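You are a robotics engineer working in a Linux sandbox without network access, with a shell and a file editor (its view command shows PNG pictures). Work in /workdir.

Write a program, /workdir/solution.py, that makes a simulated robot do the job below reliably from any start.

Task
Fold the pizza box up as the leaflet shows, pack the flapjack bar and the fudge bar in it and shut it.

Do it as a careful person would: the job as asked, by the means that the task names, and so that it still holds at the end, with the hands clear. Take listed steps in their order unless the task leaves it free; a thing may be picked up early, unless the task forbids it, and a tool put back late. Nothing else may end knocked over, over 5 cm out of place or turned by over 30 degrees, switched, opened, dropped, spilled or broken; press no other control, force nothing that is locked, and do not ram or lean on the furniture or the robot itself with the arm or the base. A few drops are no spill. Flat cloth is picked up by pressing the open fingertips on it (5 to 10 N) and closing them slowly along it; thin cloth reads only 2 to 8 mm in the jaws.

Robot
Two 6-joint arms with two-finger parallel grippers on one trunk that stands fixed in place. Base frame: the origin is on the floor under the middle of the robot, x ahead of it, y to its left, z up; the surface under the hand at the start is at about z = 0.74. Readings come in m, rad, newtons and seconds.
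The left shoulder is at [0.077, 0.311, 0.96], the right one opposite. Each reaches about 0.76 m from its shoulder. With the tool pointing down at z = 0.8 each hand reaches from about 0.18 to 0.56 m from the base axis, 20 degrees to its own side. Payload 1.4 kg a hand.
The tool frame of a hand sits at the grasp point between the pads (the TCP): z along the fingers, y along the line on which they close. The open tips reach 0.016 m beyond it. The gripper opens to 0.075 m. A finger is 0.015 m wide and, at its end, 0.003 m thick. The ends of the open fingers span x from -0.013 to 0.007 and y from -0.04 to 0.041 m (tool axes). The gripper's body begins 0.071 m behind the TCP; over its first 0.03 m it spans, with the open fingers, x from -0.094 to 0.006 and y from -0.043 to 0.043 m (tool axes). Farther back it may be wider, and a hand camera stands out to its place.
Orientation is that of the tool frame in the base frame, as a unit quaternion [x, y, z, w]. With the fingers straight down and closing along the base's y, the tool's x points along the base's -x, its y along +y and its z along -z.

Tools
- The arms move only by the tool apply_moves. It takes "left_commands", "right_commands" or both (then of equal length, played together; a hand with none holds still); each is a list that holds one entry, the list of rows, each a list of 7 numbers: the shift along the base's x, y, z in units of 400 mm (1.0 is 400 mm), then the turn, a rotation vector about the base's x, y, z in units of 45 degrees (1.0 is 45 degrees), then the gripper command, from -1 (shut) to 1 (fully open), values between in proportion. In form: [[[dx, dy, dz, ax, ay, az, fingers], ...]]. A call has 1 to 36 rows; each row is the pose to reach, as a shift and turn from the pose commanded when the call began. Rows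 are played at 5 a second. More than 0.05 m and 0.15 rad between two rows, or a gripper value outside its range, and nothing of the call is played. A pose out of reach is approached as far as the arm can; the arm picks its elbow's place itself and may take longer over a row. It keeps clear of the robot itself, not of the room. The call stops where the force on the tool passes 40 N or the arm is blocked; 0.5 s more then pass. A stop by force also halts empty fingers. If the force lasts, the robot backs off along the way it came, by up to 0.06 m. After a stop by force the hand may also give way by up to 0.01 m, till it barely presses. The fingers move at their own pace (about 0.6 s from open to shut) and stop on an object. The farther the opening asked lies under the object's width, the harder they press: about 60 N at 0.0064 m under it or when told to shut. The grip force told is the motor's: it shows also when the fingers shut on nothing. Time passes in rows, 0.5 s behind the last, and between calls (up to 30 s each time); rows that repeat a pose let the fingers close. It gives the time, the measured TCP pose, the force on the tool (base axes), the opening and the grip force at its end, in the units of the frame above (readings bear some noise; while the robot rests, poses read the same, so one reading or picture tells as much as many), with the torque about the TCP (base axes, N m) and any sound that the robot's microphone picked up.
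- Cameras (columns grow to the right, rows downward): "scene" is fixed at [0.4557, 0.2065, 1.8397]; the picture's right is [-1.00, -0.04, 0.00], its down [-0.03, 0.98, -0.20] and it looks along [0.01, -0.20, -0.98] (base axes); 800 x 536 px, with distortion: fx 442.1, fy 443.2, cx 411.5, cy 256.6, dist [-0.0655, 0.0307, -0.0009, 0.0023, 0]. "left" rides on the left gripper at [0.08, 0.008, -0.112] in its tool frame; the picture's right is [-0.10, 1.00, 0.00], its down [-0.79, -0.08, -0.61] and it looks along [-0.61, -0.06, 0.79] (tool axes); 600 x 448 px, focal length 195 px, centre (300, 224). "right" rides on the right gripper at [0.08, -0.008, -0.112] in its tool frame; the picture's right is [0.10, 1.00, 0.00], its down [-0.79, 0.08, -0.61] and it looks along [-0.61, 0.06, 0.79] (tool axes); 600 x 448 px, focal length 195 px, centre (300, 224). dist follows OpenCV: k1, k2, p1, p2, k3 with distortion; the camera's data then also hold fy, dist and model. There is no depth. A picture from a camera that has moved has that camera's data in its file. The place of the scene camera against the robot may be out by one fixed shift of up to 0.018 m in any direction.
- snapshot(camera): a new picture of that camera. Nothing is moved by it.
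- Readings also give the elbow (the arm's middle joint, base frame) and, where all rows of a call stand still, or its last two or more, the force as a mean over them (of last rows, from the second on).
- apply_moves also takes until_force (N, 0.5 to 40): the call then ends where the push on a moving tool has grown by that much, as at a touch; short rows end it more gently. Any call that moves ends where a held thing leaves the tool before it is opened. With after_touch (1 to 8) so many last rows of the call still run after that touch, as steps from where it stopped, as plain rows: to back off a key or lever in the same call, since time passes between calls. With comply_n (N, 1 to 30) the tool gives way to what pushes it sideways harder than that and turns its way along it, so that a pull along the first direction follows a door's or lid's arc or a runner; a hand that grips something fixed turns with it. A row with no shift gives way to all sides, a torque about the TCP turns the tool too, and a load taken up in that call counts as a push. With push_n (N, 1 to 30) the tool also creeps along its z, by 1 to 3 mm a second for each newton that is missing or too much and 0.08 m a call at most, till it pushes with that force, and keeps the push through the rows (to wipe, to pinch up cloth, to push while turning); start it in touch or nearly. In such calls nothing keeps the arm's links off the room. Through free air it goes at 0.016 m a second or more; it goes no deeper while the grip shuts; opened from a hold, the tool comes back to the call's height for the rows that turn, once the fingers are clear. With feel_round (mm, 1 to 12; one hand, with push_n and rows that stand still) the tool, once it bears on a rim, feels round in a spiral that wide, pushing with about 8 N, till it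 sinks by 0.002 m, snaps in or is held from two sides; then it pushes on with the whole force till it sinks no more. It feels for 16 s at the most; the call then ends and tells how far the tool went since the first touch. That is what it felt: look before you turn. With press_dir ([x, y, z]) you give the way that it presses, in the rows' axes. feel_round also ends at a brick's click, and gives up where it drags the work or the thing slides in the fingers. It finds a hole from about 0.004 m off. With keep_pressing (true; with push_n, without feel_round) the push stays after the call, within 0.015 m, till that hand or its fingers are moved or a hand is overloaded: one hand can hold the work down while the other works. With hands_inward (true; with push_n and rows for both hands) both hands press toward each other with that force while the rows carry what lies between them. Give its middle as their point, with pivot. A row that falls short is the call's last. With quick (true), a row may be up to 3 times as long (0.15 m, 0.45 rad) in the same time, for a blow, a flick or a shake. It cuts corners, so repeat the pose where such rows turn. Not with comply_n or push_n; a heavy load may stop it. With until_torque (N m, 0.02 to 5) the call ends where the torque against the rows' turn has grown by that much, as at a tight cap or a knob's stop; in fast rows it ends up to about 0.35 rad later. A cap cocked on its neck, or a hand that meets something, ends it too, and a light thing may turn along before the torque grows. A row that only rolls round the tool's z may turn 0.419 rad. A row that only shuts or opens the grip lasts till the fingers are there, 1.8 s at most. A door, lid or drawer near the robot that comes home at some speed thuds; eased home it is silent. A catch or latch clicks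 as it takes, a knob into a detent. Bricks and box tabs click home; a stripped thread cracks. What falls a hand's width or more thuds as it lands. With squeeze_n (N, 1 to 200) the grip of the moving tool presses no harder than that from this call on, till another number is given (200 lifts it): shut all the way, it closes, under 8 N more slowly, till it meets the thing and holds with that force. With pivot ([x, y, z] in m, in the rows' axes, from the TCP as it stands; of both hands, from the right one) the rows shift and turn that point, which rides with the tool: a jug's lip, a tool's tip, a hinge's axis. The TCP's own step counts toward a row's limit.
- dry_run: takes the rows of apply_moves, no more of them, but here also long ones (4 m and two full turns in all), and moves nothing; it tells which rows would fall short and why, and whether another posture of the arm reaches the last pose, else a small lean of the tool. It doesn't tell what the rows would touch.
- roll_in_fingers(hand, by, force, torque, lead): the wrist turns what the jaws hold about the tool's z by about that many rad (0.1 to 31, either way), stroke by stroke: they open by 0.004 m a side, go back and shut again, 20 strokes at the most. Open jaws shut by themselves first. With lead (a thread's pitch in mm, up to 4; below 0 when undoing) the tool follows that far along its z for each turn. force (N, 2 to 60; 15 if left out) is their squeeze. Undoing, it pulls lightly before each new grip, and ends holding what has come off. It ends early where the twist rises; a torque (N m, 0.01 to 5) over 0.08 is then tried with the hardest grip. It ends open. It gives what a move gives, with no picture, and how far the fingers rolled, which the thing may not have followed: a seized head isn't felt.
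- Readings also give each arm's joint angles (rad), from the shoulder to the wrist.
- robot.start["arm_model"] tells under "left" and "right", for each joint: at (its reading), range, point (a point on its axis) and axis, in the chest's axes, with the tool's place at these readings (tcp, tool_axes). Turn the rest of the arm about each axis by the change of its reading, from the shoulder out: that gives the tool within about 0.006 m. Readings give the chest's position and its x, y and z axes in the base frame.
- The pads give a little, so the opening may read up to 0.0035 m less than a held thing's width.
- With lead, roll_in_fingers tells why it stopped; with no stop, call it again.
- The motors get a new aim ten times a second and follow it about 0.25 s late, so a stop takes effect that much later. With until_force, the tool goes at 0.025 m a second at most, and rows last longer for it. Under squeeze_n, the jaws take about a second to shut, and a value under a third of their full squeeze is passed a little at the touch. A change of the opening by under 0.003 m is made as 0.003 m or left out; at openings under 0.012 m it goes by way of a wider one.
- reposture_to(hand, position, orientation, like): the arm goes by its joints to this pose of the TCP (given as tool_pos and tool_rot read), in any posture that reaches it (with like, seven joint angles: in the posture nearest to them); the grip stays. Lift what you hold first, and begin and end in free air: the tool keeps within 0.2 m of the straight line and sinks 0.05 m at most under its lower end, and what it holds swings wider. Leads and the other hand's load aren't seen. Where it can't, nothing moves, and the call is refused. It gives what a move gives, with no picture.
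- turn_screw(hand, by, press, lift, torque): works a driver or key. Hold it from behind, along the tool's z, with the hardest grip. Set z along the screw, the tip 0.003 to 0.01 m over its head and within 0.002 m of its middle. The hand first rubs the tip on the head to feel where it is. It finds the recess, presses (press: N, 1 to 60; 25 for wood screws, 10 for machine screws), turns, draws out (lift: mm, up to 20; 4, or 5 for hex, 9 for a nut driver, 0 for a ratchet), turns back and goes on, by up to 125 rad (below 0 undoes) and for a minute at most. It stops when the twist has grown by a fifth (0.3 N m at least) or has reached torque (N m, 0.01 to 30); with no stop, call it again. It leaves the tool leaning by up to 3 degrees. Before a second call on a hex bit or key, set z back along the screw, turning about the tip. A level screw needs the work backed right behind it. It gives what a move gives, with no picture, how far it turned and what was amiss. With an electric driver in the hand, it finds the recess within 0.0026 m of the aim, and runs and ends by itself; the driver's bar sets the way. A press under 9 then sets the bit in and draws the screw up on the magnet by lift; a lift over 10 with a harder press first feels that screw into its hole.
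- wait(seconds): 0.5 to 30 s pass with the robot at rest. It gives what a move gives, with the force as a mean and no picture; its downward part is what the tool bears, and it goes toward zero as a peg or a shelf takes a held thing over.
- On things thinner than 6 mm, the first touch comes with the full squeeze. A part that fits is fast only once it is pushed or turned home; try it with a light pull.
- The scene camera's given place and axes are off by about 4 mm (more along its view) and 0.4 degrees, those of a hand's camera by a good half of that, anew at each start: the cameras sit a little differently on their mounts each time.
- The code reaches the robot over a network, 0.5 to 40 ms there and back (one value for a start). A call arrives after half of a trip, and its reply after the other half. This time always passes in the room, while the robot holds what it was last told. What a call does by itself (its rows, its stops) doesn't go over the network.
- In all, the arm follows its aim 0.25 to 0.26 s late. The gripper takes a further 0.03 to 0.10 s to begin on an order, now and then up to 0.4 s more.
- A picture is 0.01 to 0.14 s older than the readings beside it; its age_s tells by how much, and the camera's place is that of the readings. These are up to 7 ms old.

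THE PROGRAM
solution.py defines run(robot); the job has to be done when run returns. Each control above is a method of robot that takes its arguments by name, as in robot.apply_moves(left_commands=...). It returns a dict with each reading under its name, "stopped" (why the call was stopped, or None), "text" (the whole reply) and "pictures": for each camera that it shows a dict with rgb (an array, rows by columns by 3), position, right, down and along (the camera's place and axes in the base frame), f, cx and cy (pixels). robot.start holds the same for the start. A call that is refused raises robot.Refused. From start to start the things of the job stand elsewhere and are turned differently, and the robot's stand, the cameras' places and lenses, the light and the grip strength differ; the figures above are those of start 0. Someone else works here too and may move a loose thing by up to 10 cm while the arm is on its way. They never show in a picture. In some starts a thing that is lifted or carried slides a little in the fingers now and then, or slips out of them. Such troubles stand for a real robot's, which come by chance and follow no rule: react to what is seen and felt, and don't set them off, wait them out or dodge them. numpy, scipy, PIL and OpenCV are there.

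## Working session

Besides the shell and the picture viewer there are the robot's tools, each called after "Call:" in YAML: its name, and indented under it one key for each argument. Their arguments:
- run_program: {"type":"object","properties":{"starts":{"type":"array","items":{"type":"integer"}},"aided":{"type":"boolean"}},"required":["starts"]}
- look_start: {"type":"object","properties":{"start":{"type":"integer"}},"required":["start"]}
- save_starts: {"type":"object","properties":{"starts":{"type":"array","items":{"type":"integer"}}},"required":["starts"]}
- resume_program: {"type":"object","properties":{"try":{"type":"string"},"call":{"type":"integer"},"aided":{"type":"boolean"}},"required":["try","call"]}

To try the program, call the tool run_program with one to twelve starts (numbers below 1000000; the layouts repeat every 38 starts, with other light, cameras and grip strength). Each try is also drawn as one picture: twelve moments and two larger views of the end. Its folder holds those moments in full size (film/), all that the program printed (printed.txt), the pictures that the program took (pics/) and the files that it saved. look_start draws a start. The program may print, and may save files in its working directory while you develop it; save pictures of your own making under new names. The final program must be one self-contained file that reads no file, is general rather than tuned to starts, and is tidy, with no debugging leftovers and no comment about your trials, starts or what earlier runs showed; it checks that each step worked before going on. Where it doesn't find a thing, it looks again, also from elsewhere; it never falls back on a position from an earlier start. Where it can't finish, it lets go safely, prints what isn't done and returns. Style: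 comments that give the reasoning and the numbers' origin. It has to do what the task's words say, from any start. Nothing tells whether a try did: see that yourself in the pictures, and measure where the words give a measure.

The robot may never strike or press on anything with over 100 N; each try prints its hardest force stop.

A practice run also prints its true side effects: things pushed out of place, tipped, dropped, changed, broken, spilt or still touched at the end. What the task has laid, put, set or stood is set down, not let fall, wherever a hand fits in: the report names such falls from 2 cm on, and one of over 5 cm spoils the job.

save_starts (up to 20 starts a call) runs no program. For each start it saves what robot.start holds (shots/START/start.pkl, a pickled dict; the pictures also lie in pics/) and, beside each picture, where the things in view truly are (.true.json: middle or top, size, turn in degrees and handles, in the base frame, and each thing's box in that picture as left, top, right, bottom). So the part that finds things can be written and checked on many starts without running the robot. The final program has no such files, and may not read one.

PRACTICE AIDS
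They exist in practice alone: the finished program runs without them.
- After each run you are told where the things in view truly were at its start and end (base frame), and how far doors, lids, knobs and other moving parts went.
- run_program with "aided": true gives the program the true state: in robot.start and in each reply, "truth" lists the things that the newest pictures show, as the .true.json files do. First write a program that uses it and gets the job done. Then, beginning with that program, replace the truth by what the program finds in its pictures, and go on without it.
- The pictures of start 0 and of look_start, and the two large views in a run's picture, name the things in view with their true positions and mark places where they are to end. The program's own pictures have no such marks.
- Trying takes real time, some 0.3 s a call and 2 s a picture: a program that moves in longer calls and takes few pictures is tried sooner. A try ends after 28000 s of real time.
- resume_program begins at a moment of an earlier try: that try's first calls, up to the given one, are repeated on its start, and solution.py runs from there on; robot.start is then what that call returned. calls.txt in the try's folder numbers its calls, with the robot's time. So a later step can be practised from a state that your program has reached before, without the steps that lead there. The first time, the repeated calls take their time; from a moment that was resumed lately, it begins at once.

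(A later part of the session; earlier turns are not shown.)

```bash
cd /workdir && cat src/a_base.py src/b_box.py src/e_move.py src/e_watch.py
```

```text
import copy
import re
from collections import Counter, namedtuple
from contextlib import suppress

import numpy as np
import cv2
from scipy.spatial.distance import cdist
from scipy.spatial.transform import Rotation

X, Y, Z = np.eye(3)
TABLE = 740.0


def turn(vec):
    """Rotation matrix of a rotation vector in radians."""
    return cv2.Rodrigues(np.array(vec, float))[0]


def rot(axis, degrees):
    return turn(np.asarray(axis, float) * np.radians(degrees))


def rotvec(R):
    return Rotation.from_matrix(R).as_rotvec()


def unit(v):
    return np.asarray(v, float) / (np.linalg.norm(v) + 1e-12)


def cross(a, b):
    return np.array([a[1] * b[2] - a[2] * b[1], a[2] * b[0] - a[0] * b[2], a[0] * b[1] - a[1] * b[0]])


def heading(degrees):
    return np.array([np.cos(np.radians(degrees)), np.sin(np.radians(degrees)), 0.0])


def azimuth(v):
    return np.degrees(np.arctan2(v[1], v[0]))


def wrap(degrees):
    return (degrees + 180) % 360 - 180


def ramp(x, a, b):
    t = np.clip((x - a) / (b - a), 0, 1)
    return t * t * (3 - 2 * t)


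# ---------------------------------------------------------------- the arms
# Link lengths and joint ranges are those of robot.start["arm_model"].
HANDS = ('left', 'right')
SIDE = {'left': 1, 'right': -1}
UPPER, FORE, FORE_BEND, WRIST = 264.0, 252.3, 0.2401, 73.7
TOOL = np.array([44.0, 0.0, 166.6])
Q_LOW = np.array([-2.58, -1.536, 0.40, -1.536, 0.035, -2.059])
Q_HIGH = np.array([2.58, 2.059, 3.054, 1.536, 3.107, 2.059])
TIP = np.array([4.0, 0.0, 16.0])
OPEN = 75.0


def shoulder(hand):
    return np.array([60.0, 300.0 * SIDE[hand], 960.0])


def forward(hand, q):
    """TCP, tool axes, and a point on and the axis of each joint."""
    s = -SIDE[hand]
    out = np.array([np.cos(s * q[0]), np.sin(s * q[0]), 0.0])
    side = np.array([-out[1], out[0], 0.0])

    def link(a):
        return np.sin(a) * out + np.cos(a) * Z

    p0 = shoulder(hand)
    p1 = p0 + 20 * out
    p2 = p1 + UPPER * link(q[1])
    p3 = p2 + FORE * link(q[1] + q[2] - FORE_BEND)
    a = q[1] + q[2] + q[3]
    p4 = p3 + WRIST * link(a)
    x0 = link(a + np.pi / 2)
    b, c = s * (q[4] - np.pi / 2), s * q[5]
    z = np.cos(b) * link(a) - np.sin(b) * side
    y0 = np.cos(b) * side + np.sin(b) * link(a)
    R = np.array([np.cos(c) * x0 + np.sin(c) * y0, np.cos(c) * y0 - np.sin(c) * x0, z]).T
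    return p4 + R @ TOOL, R, np.array([p0, p1, p2, p3, p4, p4]), np.array([s * Z, side, side, side, s * x0, s * z])


def inverse(hand, p, R):
    """Joint angles for a TCP pose, elbow up; out of reach, the elbow comes out straight."""
    s = -SIDE[hand]
    w = p - R @ TOOL - shoulder(hand)
    az = np.arctan2(w[1], w[0])
    out = np.array([np.cos(az), np.sin(az), 0.0])
    z = R[:, 2]
    b = np.arcsin(np.clip(z[1] * out[0] - z[0] * out[1], -1, 1))
    a = np.arctan2(z @ out, z[2]) % (2 * np.pi)
    r, h = np.hypot(w[0], w[1]) - 20 - WRIST * np.sin(a), w[2] - WRIST * np.cos(a)
    e = np.arccos(np.clip((r * r + h * h - UPPER ** 2 - FORE ** 2) / (2 * UPPER * FORE), -1, 1))
    q1 = np.arctan2(r, h) - np.arctan2(FORE * np.sin(e), UPPER + FORE * np.cos(e))
    x0 = np.cos(a) * out - np.sin(a) * Z
    c = np.arctan2(R[:, 0] @ cross(z, x0), R[:, 0] @ x0)
    return np.array([s * az, q1, e + FORE_BEND, a - q1 - e - FORE_BEND, np.pi / 2 - s * b, s * c])


def joint_margin(q):
    return float(np.minimum(q - Q_LOW, Q_HIGH - q).min())


def weight_torque(points, axes, R):
    """Torque (N m) of the links' weight on joints 2 to 5, from rough link masses."""
    torque = np.zeros(6)
    for kg, at, n in ((1.3, (points[1] + points[2]) / 2, 2), (1.0, (points[2] + points[3]) / 2, 3),
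                      (0.45, points[4], 4), (0.9, points[4] + 70 * R[:, 2], 5)):
        d = at - points[:n]
        torque[:n] -= 9.81e-3 * kg * (axes[:n, 0] * d[:, 1] - axes[:n, 1] * d[:, 0])
    return torque[1:5]


def pointing(az, tilt=0.0, roll=0.0):
    """Tool axes: fingers leaning `tilt` degrees from straight down toward azimuth `az`, then rolled."""
    return rot(Z, az) @ rot(Y, -tilt) @ np.diag([-1.0, 1.0, -1.0]) @ rot(Z, -roll)
THICK=2.6
def mirror(poly): return [(u,-v) for u,v in poly][::-1]
def sym(half): return half+mirror(half)
_side=[(88.2,86.6),(88.2,139.6),(-88.2,139.6),(-88.2,86.6)]
_ear=[(88.2,89.5),(148.2,89.5),(148.2,127),(129.5,137),(88.2,137)]
_bear=[(-u,v) for u,v in _ear][::-1]
_wing=[(-150,82),(-153,93),(-163,105),(-180,119),(-199,127.3),(-294,127.3),(-309,82)]
# name: parent, point on hinge, direction away from parent, outline
PANELS={
 'base':(None,(0,0),(1,0),sym([(91.6,86.6),(-91.6,86.6)])),
 'front':('base',(91.6,0),(1,0),sym([(144.6,87),(91.6,87)])),
 'top':('front',(144.6,0),(1,0),sym([(151.5,83.5),(144.6,83.5)])),
 'inner':('top',(151.5,0),(1,0),sym([(203.8,81),(151.5,83.5)])),
 'back':('base',(-91.6,0),(-1,0),sym([(-91.6,87),(-144.6,87)])),
 'lid':('back',(-144.6,0),(-1,0),sym([(-144.6,82),(-317.6,82)])),
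 'flap':('lid',(-317.6,0),(-1,0),sym([(-317.6,77),(-362.5,64.5)])),
}
for _n,_f,_s in(('+',list,1),('-',mirror,-1)):
    PANELS['side'+_n]=('base',(0,86.6*_s),(0,_s),_f(_side))
    PANELS['fear'+_n]=('side'+_n,(88.2,0),(1,0),_f(_ear))
    PANELS['bear'+_n]=('side'+_n,(-88.2,0),(-1,0),_f(_bear))
    PANELS['wing'+_n]=('lid',(0,82*_s),(0,_s),_f(_wing))
NAMES=list(PANELS); HINGES=NAMES[1:]
def frames(ang):
    "pose of each panel in box frame (mm); flat coordinates have z=0 in the card's middle"
    F={'base':(np.eye(3),np.array([0,0,THICK/2]))}
    for n in HINGES:
        par,p,d,_=PANELS[n]; a=np.radians(ang.get(n,0)); c,s=np.cos(a),np.sin(a)
        d=np.array([*d,0.]); z=np.array([0,0,1.]); p=np.array([*p,0.])
        R=np.eye(3)+(c-1)*(np.outer(d,d)+np.outer(z,z))+s*(np.outer(z,d)-np.outer(d,z))
        Rp,tp=F[par]; F[n]=(Rp@R,tp+Rp@(p-R@p))
    return F
def _samples(step=5.):
    out=[]
    for i,n in enumerate(NAMES):
        P=np.array(PANELS[n][3],float)
        for a,b in zip(P,np.roll(P,-1,0)):
            L=np.linalg.norm(b-a); t=(b-a)/L; k=max(1,int(L/step))
            for s in (np.arange(k)+0.5)/k: out.append([i,*(a+(b-a)*s),t[0],t[1]])
    return np.array(out)
SAMP=_samples()
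POLY=[np.array(PANELS[n][3],float) for n in NAMES]
def cam_of(pic):
    return np.array(pic['position'],float),_ortho(np.c_[pic['right'],pic['down'],pic['along']])
def _ortho(R):
    U,_,V=np.linalg.svd(R); return U@V
def pix(pic,d):
    z=np.maximum(d[...,2],1e-6); x=d[...,0]/z; y=d[...,1]/z
    if 'dist' in pic:
        k1,k2,p1,p2,k3=pic['dist']; r2=np.minimum(x*x+y*y,2); k=1+k1*r2+k2*r2*r2+k3*r2**3
        x,y=x*k+2*p1*x*y+p2*(r2+2*x*x),y*k+p1*(r2+2*y*y)+2*p2*x*y
    return np.stack([pic['f']*x+pic['cx']-0.5,pic.get('fy',pic['f'])*y+pic['cy']-0.5],-1)
def hits(F,o,D):
    "ray parameter at which rays o+t*D meet each panel (inf: miss)"
    out=np.full((len(NAMES),len(D)),np.inf)
    for i,n in enumerate(NAMES):
        R,t=F[n]; ol=(o-t)@R; Dl=D@R; s=-ol[2]/np.where(abs(Dl[:,2])<1e-9,1e-9,Dl[:,2])
        q=ol[:2]+s[:,None]*Dl[:,:2]; P=POLY[i]; E=np.roll(P,-1,0)-P
        ins=((q[:,None,1]-P[:,1])*E[:,0]-(q[:,None,0]-P[:,0])*E[:,1]>=0).all(1)&(s>0)
        out[i,ins]=s[ins]
    return out
FRICTION=np.radians([0.27,0.8,0.5,0.4,0.47,0.45])
STIFF=np.array([80,80,80,40,10,10.])
OTHER={'left':'right','right':'left'}
class Stuck(Exception):
    """A step can't go on as planned."""
class Lost(Stuck):
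    """The box isn't where or as it was believed to be."""
class Pt:
    """A way point: tool point `at` is at p; R tool axes; w opening; f force the tool is to put on things; grip: opening asked for"""
    def __init__(s,p,R,w,at=TIP,f=(0,0,0),grip=None):
        s.R=R; s.w=w; s.at=np.array(at,float); s.f=np.array(f,float); s.tcp=np.array(p,float)-R@s.at; s.grip=w if grip is None else grip
    def point(s,at=None): return s.tcp+s.R@(s.at if at is None else at)
    def but(s,shift=(0,0,0),w=None,f=None,grip=None):
        return Pt(s.point()+shift,s.R,s.w if w is None else w,s.at,s.f if f is None else f,grip if grip is not None or w is not None else s.grip)
def finger(sign,w): return TIP+[0,sign*w/2,0]
def between(a,b,step,spin=6.):
    pa,pb=a.point(b.at),b.point(); d=rotvec(b.R@a.R.T)
    n=max(1,int(np.ceil(max(np.linalg.norm(pb-pa)/step,np.linalg.norm(b.tcp-a.tcp)/36,np.degrees(np.linalg.norm(d))/spin,np.linalg.norm(b.f-a.f)/6,abs(b.w-a.w)/max(step*1.5,6))-1e-6)))
    return [Pt(pa+(pb-pa)*t,turn(d*t)@a.R,a.w+(b.w-a.w)*t,b.at,a.f+(b.f-a.f)*t,a.grip+(b.grip-a.grip)*t) for t in np.arange(1,n+1)/n]
def pose_of(h,q,w): return Pt(*forward(h,q)[:2],w,np.zeros(3))
def rest_pose(h,swing=20): return Pt(shoulder(h)+heading(swing*SIDE[h])*215+Z*15,pointing(swing*SIDE[h]),OPEN)
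def pressing(h,q,pt):
    """How far the joints' aims must lie beyond q, so that the soft arm puts the way point's force on things."""
    p,R,pts,ax=forward(h,q); return np.cross(ax,p+R@pt.at-pts)@pt.f/1000/STIFF
def span(q): return (UPPER+FORE)*np.cos((q[2]-FORE_BEND)/2)
def ease(q):
    """Room left in the joints, in mm of the same worth as clearance. The wrist sags by some degrees, and the arm gives way when more than 502 mm are asked for between shoulder and wrist."""
    return float(min(150*min((np.minimum(q-Q_LOW,Q_HIGH-q)-[0.05,0.05,0,0.1,0.15,0.1]).min(),2.45-q[2]),2*(502-span(q))))
MOST_LAG=0.17
SHORT=r'(left|right) hand out of reach[^:]*: row (\d+).*?short by ([\d.]+) m and ([\d.]+) rad'
class Body:
    def __init__(s,robot):
        s.robot=robot; s.last=robot.start; s.est=Belief(robot.start); s.room=None
        s.cmd={h:s.read(h) for h in HANDS}; s.aim={h:s.here(h) for h in HANDS}
        s.lead={h:np.zeros(6) for h in HANDS}; s.bias={h:np.zeros(6) for h in HANDS}; s.fric={h:FRICTION.copy() for h in HANDS}
        s.q={h:inverse(h,*s.read(h)) for h in HANDS}; s.lost=set(); s.holding={}; s.clicks=0
        s.tries=Counter(); s.cleared=set(); s.packed={}; s.locked=False; s.doubts=s.outcomes=(); s.checked=False
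    def read(s,h): return np.array(s.last[h+'_tool_pos'])*1000,Rotation.from_quat(s.last[h+'_tool_rot']).as_matrix()
    def width(s,h): return s.last[h+'_width']*1000
    def here(s,h):
        p,R=s.est.true(h,*s.read(h)); return Pt(p,R,min(s.width(h),OPEN),np.zeros(3))
    def balls(s,h,pt=None):
        pt=pt or s.aim[h]; return arm_balls(h,inverse(h,pt.tcp,pt.R),pt.w)
    def bulk(s,h,*pts):
        """An arm as an obstacle to the other one. The robot's own check goes by the poses that are asked for, so these count too."""
        postures=[]
        for pt in pts or [s.aim[h]]: motor=s.est.joints(h,pt.tcp,pt.R,1); postures+=[s.balls(h,pt),arm_balls(h,motor+pressing(h,motor,pt),pt.w)]
        return obstacle(*postures)
    def spare(s,h,pt,card,touch=None,other=None,bar=None):
        q=inverse(h,pt.tcp,pt.R)
        if ease(q)<-40 or span(q)>UPPER+FORE-0.01: return min(ease(q),-28)-np.linalg.norm(forward(h,q)[0]-pt.tcp)
        motor=s.est.joints(h,pt.tcp,pt.R,1)
        if ease(motor)<-15: return ease(motor)
        lag=pressing(h,motor,pt) if pt.f.any() else np.zeros(6)
        return min(ease(motor),500*(MOST_LAG-abs(lag[1])),s.clearance(arm_balls(h,q,pt.w),arm_balls(h,motor+lag,pt.w),card,touch,other,bar))
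    def clearance(s,true,asked,card,touch=None,other=None,bar=None):
        room=min(s.room.spare(true,card,touch,bar),(beyond(asked,CHEST[None])[:,0]-RADII).min()-4)
        return room if other is None else min(room,apart(true,other)-6,apart(asked,other)-10)
    def path(s,h,pts,step=30.,spin=6.):
        out=[s.aim[h]]
        for p in pts: out+=between(out[-1],p,step,spin)
        return out[1:]
    def row(s,h,pt):
        q=s.est.joints(h,pt.tcp,pt.R); s.lead[h]=np.clip(s.lead[h]+(q-s.q[h])/0.003,-1,1); s.q[h]=q
        lag=pressing(h,q,pt); lag/=max(abs(lag[1])/(MOST_LAG-0.008),1)
        p,R,_,_=forward(h,np.clip(q+lag+s.fric[h]*s.lead[h]+s.bias[h],Q_LOW+0.02,Q_HIGH-0.02))
        return p,R,pt
    def play(s,paths,free=False,again=0,carry_on=False,**kw):
        rows={h:[s.row(h,p) for p in v] for h,v in paths.items()}; n=max(len(v) for v in rows.values())
        rows={h:v+v[-1:]*(n-len(v)) for h,v in rows.items()}
        i=shortfalls=0
        while i<n:
            out=[]; index=[]; prev={h:s.cmd[h] for h in rows}
            while i<n:
                d={h:(rows[h][i][0]-prev[h][0],rotvec(rows[h][i][1]@prev[h][1].T)) for h in rows}
                k=int(max(max(np.linalg.norm(a)/48,np.linalg.norm(b)/0.144) for a,b in d.values()))+1
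                if out and (len(out)+k>36 or any(np.trace(rows[h][i][1]@s.cmd[h][1].T)<-0.7 for h in rows)): break
                for t in np.arange(1,k+1)/k: out.append({h:(prev[h][0]+d[h][0]*t,turn(d[h][1]*t)@prev[h][1],rows[h][i][2]) for h in rows})
                prev={h:rows[h][i][:2] for h in rows}; index+=[i]*k; i+=1
            args={h+'_commands':[[[*((r[h][0]-s.cmd[h][0])/400).tolist(),*(rotvec(r[h][1]@s.cmd[h][1].T)/(np.pi/4)).tolist(),float(np.clip(2*r[h][2].grip/OPEN-1,-1,1))] for r in out]] for h in rows}
            was={h:s.read(h) for h in rows}
            s.last=s.robot.apply_moves(**args,**kw); s.note()
            short={h:(int(k),1000*float(far),float(turned)) for h,k,far,turned in re.findall(SHORT,s.last['text'])}
            end=min([len(out)]+[k for k,_,_ in short.values()])
            for h in rows:
                before=out[end-2][h] if end>1 else s.cmd[h]; s.cmd[h]=out[end-1][h][:2]; s.aim[h]=out[end-1][h][2]; p,R=s.read(h)
                s.est.moved(h,np.linalg.norm(p-was[h][0])/120+np.linalg.norm(rotvec(R@was[h][1].T))/0.7+0.03)
                if h in short:
                    s.lost.add(h); (p,R),(_,far,turned)=s.cmd[h],short[h]
                    s.cmd[h]=(p+unit(before[0]-p)*far,turn(unit(rotvec(before[1]@R.T))*turned)@R)
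            if s.last['stopped']:
                for h in rows: s.cmd[h]=s.read(h); s.halt(h)
                at=re.search(r'row (\d+)',s.last['stopped'])
                if not(again and at and ('limit' in s.last['stopped'] or carry_on and 'left the tool' in s.last['stopped'])): return False
                again-=1; i=index[min(int(at.group(1)),len(index))-1]
            elif short:
                shortfalls+=1; i=index[end-1]+1
                if shortfalls>10 or max(far for _,far,_ in short.values())>(25 if i==n else 50):
                    for h in rows: s.halt(h)
                    raise Stuck('an arm cannot follow its way')
        if free:
            for h in rows:
                if h in s.lost or np.linalg.norm(s.read(h)[0]-forward(h,s.q[h])[0])>25: s.resync(h); continue
                e=np.clip(s.q[h]-inverse(h,*s.read(h)),-0.02,0.02); e[1:4]*=ramp(s.q[h][2],0.6,1.0)
                s.bias[h]+=0.25*e; s.fric[h]=np.clip(s.fric[h]+0.2*e*s.lead[h],0.4*FRICTION,2*FRICTION)
        return True
    def halt(s,h):
        """Take the pose where the hand has stopped as its aim."""
        grip=s.aim[h].grip; s.aim[h]=s.here(h); s.aim[h].grip=grip; s.q[h]=inverse(h,*s.read(h)); s.lead[h]*=0
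    def note(s): s.clicks+=s.last['text'].count('click')
    def wait(s,seconds): s.last=s.robot.wait(seconds=seconds); s.note()
    def go(s,h,*pts,step=30.,spin=6.,**kw): return s.play({h:s.path(h,pts,step,spin)},**kw)
    def resync(s,h):
        """After a stop the robot's commanded pose is unknown; a move by the joints sets it anew."""
        p,R,_=s.row(h,s.aim[h])
        try: s.last=s.robot.reposture_to(hand=h,position=(p/1000).tolist(),orientation=Rotation.from_matrix(R).as_quat().tolist(),like=list(s.last[h+'_joint angles']))
        except s.robot.Refused: return
        s.cmd[h]=(p,R); s.lost.discard(h); s.note()
    def route(s,h,goal):
        """Poses that lead by the joints from the present pose to the goal, directly or over higher ones, and their clearance."""
        start=s.aim[h]; card=Card(s.est.box()); other=s.bulk(OTHER[h]); ik=lambda p:inverse(h,p.tcp,p.R)
        a,z=ik(start),ik(goal); home=ik(rest_pose(h))
        def raised(q,by): return q+np.array([0,-0.3,0.05,0.05,0,0])*by
        def tucked(q): return np.r_[q[0],home[1:5],q[5]]
        vias=[[],[raised((a+z)/2,0.5)]]+[[raised(a,k),raised(z,k)] for k in(0.35,0.8,1.4)]+[[raised(a,k),tucked(a),tucked(z),raised(z,k)] for k in(0,0.4,0.9)]+[[raised(a,k),home,raised(z,k)] for k in(0,0.4,0.9)]
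        best=(-np.inf,None); ends=[s.spare(h,p,card,None,other) for p in(start,goal)]
        for via in vias:
            qs=[a]
            for q in via+[z]:
                n=int(max(abs(q-qs[-1])/[0.07,0.07,0.09,0.12,0.12,0.135]))+1; qs+=list(np.linspace(qs[-1],q,n+1)[1:])
            k=np.arange(len(qs)); ws=start.w+(goal.w-start.w)*np.minimum(k/min(k[-1],5),1)
            need=np.minimum(14,np.minimum(ends[0]-2+3*k,ends[1]-2+3*k[::-1]))
            lack=np.inf
            for q,w,m in zip(qs,ws,need):
                motor=s.est.joints(h,*forward(h,q)[:2],1); lack=min(lack,s.clearance(arm_balls(h,q,w),arm_balls(h,motor,w),card,None,other)-m,300*joint_margin(q))
                if lack<best[0]: break
            if lack>best[0]: best=(lack,[pose_of(h,q,w) for q,w in zip(qs[1:-1],ws[1:-1])]+[goal])
            if lack>=0: break
        return best
    def at_rest(s,h): return np.linalg.norm(s.aim[h].tcp-rest_pose(h).tcp)<5
    def travel(s,h,goal):
        if h in s.lost and s.here(h).point(TIP)[2]>TABLE+25: s.halt(h); s.resync(h)
        lack,pts=s.route(h,goal)
        if lack<-14 and not s.at_rest(OTHER[h]) and not s.aim[OTHER[h]].f.any():
            s.play({OTHER[h]:s.route(OTHER[h],rest_pose(OTHER[h]))[1]}); lack,pts=s.route(h,goal)
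        if lack<-14: raise Stuck('no clear way for the %s arm'%h)
        return s.play({h:pts},free=True,squeeze_n=200)
    def look(s,name):
        r=s.robot.snapshot(camera=name); tell(r)
        vw=s.est.view(name,r['pictures'][name],None if name=='scene' else s.read(name)); vw.room=s.room
        for h in HANDS: vw.hide(s.balls(h,s.here(h)),RADII*np.where(DEPTH>200,0.85,1))
        return vw
DICE=np.random.default_rng(0)
def search(score,*ranges,draws=150):
    """The best arguments for score(): random draws from the ranges (lists are choices), then smaller and smaller steps from the best."""
    dice=DICE
    def draw(near=None,size=1):
        return [(r[dice.integers(len(r))] if near is None else near[i]) if isinstance(r,list) else dice.uniform(*r) if near is None
                else float(np.clip(near[i]+dice.normal()*size*(r[1]-r[0]),*r)) for i,r in enumerate(ranges)]
    found=sorted(((score(*x),x) for x in(draw() for _ in range(draws))),key=lambda f:-f[0])[:3]
    for k in range(draws):
        i=k%3 if k<draws//2 else int(np.argmax([f[0] for f in found])); x=draw(found[i][1],0.15*(1-k/draws)+0.015); v=score(*x)
        if v>found[i][0]: found[i]=(v,x)
    return max(found,key=lambda f:f[0])
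# ---------------------------------------------------------------- keeping track of the box
CAMERA,GAZE=np.array([80.,0,-112]),unit([-0.2,0,0.98])
def place_of(st): return np.array([*st.c[:2],azimuth(st.R[:,0])])
def placed(st,place): return State([*place[:2],TABLE],rot(Z,place[2]),st.ang)
def way(a,b):
    """The change of place and heading from a to b."""
    return np.array([b[0]-a[0],b[1]-a[1],wrap(b[2]-a[2])])
def leaning(h,p,tilt,side,roll):
    """Tool axes at p: fingers tilted away from the shoulder, tilted sideways, and rolled."""
    az=azimuth(p-shoulder(h)); return rot(heading(az),side)@pointing(az,tilt,roll)
def observe(b,camera,steady=True,options=({},)):
    """Take a picture and bring the belief up to date. Each option gives the ranges that some creases may now have; the one that fits best is taken.
    With `steady`, a box that has moved ends the step, whose plan no longer holds."""
    before=b.est.box(); vw=b.vw=b.look(camera); prior=b.est; prior.loosen(creases=0.7); found=[]
    for wide in(False,True):
        for ranges in(*options,*(d for d in b.doubts if d not in options)):
            est=copy.deepcopy(prior)
            for name,(low,high) in ranges.items(): est.expect(name,(low+high)/2,(high-low)/4.5+1)
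            if wide: est.loosen(place=15,yaw=5,creases=5)
            seen=est.see(vw,(30,20,12,8,5,4,3),tries=8) if wide else est.see(vw)
            found.append((vw.score if seen else -1e6*(1+(seen is False))-len(found),seen,est))
            if seen and vw.share>0.88 and vw.miss<0.07*vw.count: break
        _,seen,b.est=max(found,key=lambda f:f[0])
        if seen is not False: break
    record(b,vw,seen); st=b.est.box()
    if seen is False: raise Lost('the box is not as expected')
    if steady and np.linalg.norm(way(place_of(before),place_of(st))*[1,1,3])>25: raise Stuck('the box has moved')
    if steady and max(abs(st.ang[n]-before.ang[n]) for n in HINGES)>25: raise Stuck('a crease has given way')
    return st
def go_to_view(b,h,target,rolls=(-100,100),eyes=(),near=None):
    """Bring the hand's camera to where the target shows above the fingers, away from the places in `eyes`, or near a given one."""
    card=Card(b.est.box()); other=b.bulk(OTHER[h])
    def pose(dx,dy,z,*lean):
        p=np.array([target[0]+dx,target[1]+dy,TABLE+z]); return Pt(p,leaning(h,p,*lean),OPEN)
    def score(*x):
        pt=pose(*x); eye=pt.point(CAMERA); sight=(target-eye)@pt.R; off=np.degrees(np.arccos(np.clip(unit(sight)@GAZE,-1,1)))
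        novel=min([np.linalg.norm(eye-e) for e in eyes]+[150]) if near is None else -2*np.linalg.norm(eye-near)
        return min(b.spare(h,pt,card,None,other),22)-0.25*max(off-8,0)-0.04*abs(np.linalg.norm(sight)-220)-0.05*np.hypot(*x[3:5])+0.08*novel
    b.travel(h,pose(*search(score,(-200,200),(-200,200),(70,190),(-15,45),(-25,25),rolls)[1]))
def panel_middle(st,name):
    R,t=st.frames()[name]; return t+R[:,:2]@POLY[NAMES.index(name)].mean(0)
def review(b,h):
    """See which of the outcomes (options as for observe) a step has had; look from elsewhere while a crease is unclear."""
    options=b.outcomes or({},); b.est.loosen(place=6,yaw=2,creases=1.5); eyes=[]; st=observe(b,h,False,options); b.outcomes=()
    for _ in range(4):
        unsure=[n for n in options[0] if b.est.doubt(n)>(4 if len(eyes)<2 else 7) and n!='top']
        if not unsure: break
        eyes.append(b.vw.p); go_to_view(b,h,panel_middle(st,max(unsure,key=b.est.doubt)),eyes=eyes); st=observe(b,h,False)
    return st
def take_stock(b):
    """See what has come of a step that was broken off."""
    target=panel_middle(b.est.box(),next(iter(b.outcomes[0]),'base')); h='left' if target[1]>0 else 'right'
    b.travel(OTHER[h],rest_pose(OTHER[h])); go_to_view(b,h,target); b.est.loosen(place=10,yaw=4); review(b,h)
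def scene_views(b):
    """Pictures of the scene camera, with the arms swung further aside each time, as they may hide what is looked for."""
    for swing in(20,65,-10):
        for h in HANDS:
            pt=rest_pose(h,swing)
            if np.linalg.norm(b.aim[h].tcp-pt.tcp)>5: b.go(h,pt,free=True)
        yield b.look('scene')
def calibrate(b,hands=HANDS):
    """Two pictures of the box with the wrist rolled either way tell a hand's errors from its camera's."""
    views=[]
    for h in hands:
        for rolls in((-75,-30),(30,75)):
            st=b.est.box(); go_to_view(b,h,st.c+st.R[:,0]*(50 if h=='left' else -60),rolls); seen=b.est.see(vw:=b.look(h),(30,20,12,8,5,4,3),tries=10); record(b,vw,seen); views.append(vw)
        b.travel(h,rest_pose(h))
    return views
def survey(b):
    """Find the blank, the bars, the leaflet and the table's edge."""
    finders={'blank':(0.6,lambda vw:find_box(vw,b.est.box(),np.arange(0,360,8))),'leaflet':(0.9,find_leaflet),**{n:(0.5,lambda vw,n=n:find_bar(vw,n)) for n in BARS}}
    found={n:(-np.inf,) for n in finders}; views=[]; b.est.locate((400,-130,0),30)
    for vw in scene_views(b):
        views.append(vw)
        for n,(enough,find) in finders.items():
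            if found[n][0]<enough: found[n]=max(found[n],find(vw))
        if all(found[n][0]>=finders[n][0] for n in finders): break
    log('survey',len(views),*('%s %.2f %s'%(n[:4],v[0],I(v[1:])) for n,v in found.items()))
    if found['blank'][0]<0.15: raise Stuck('the blank was not found')
    views+=[b.look(h) for h in HANDS]; b.est.locate(found['blank'][1:],8)
    b.room=Room(find_edge(views)[1:],found['leaflet'][1:],{n:found[n][1:] for n in BARS if found[n][0]>0.25})
    b.est.see(views[-3]); record(b,views[-3],None); views=views[:-2]+calibrate(b); b.room.edge=find_edge(views)[1:]; log('edge',I(b.room.edge))
def refind(b):
    """With the arms out of the way, find the box wherever it has got to, then see it from near."""
    st=b.est.box(); best=(-np.inf,)
    for vw in scene_views(b):
        for ranges in(*(b.outcomes or[{}]),*b.doubts):
            guess=st.copy(); guess.ang.update({n:np.mean(r) for n,r in ranges.items()})
            best=max(best,(*find_box(vw,guess,place_of(st)[2]+np.arange(-48,49,8)),ranges),key=lambda f:f[0])
        if best[0]>0.5: break
    log('refind %.2f'%best[0],I(best[1:4]),best[4])
    for n,free in zip(HINGES,b.est.free):
        low,high=best[4].get(n,(st.ang[n]-7,st.ang[n]+7))
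        if free and abs(low+high)>6: b.est.expect(n,(low+high)/2,(high-low)/4.5+1)
    if best[0]>0.1: b.est.locate(best[1:4],8)
    calibrate(b,['right'])
```

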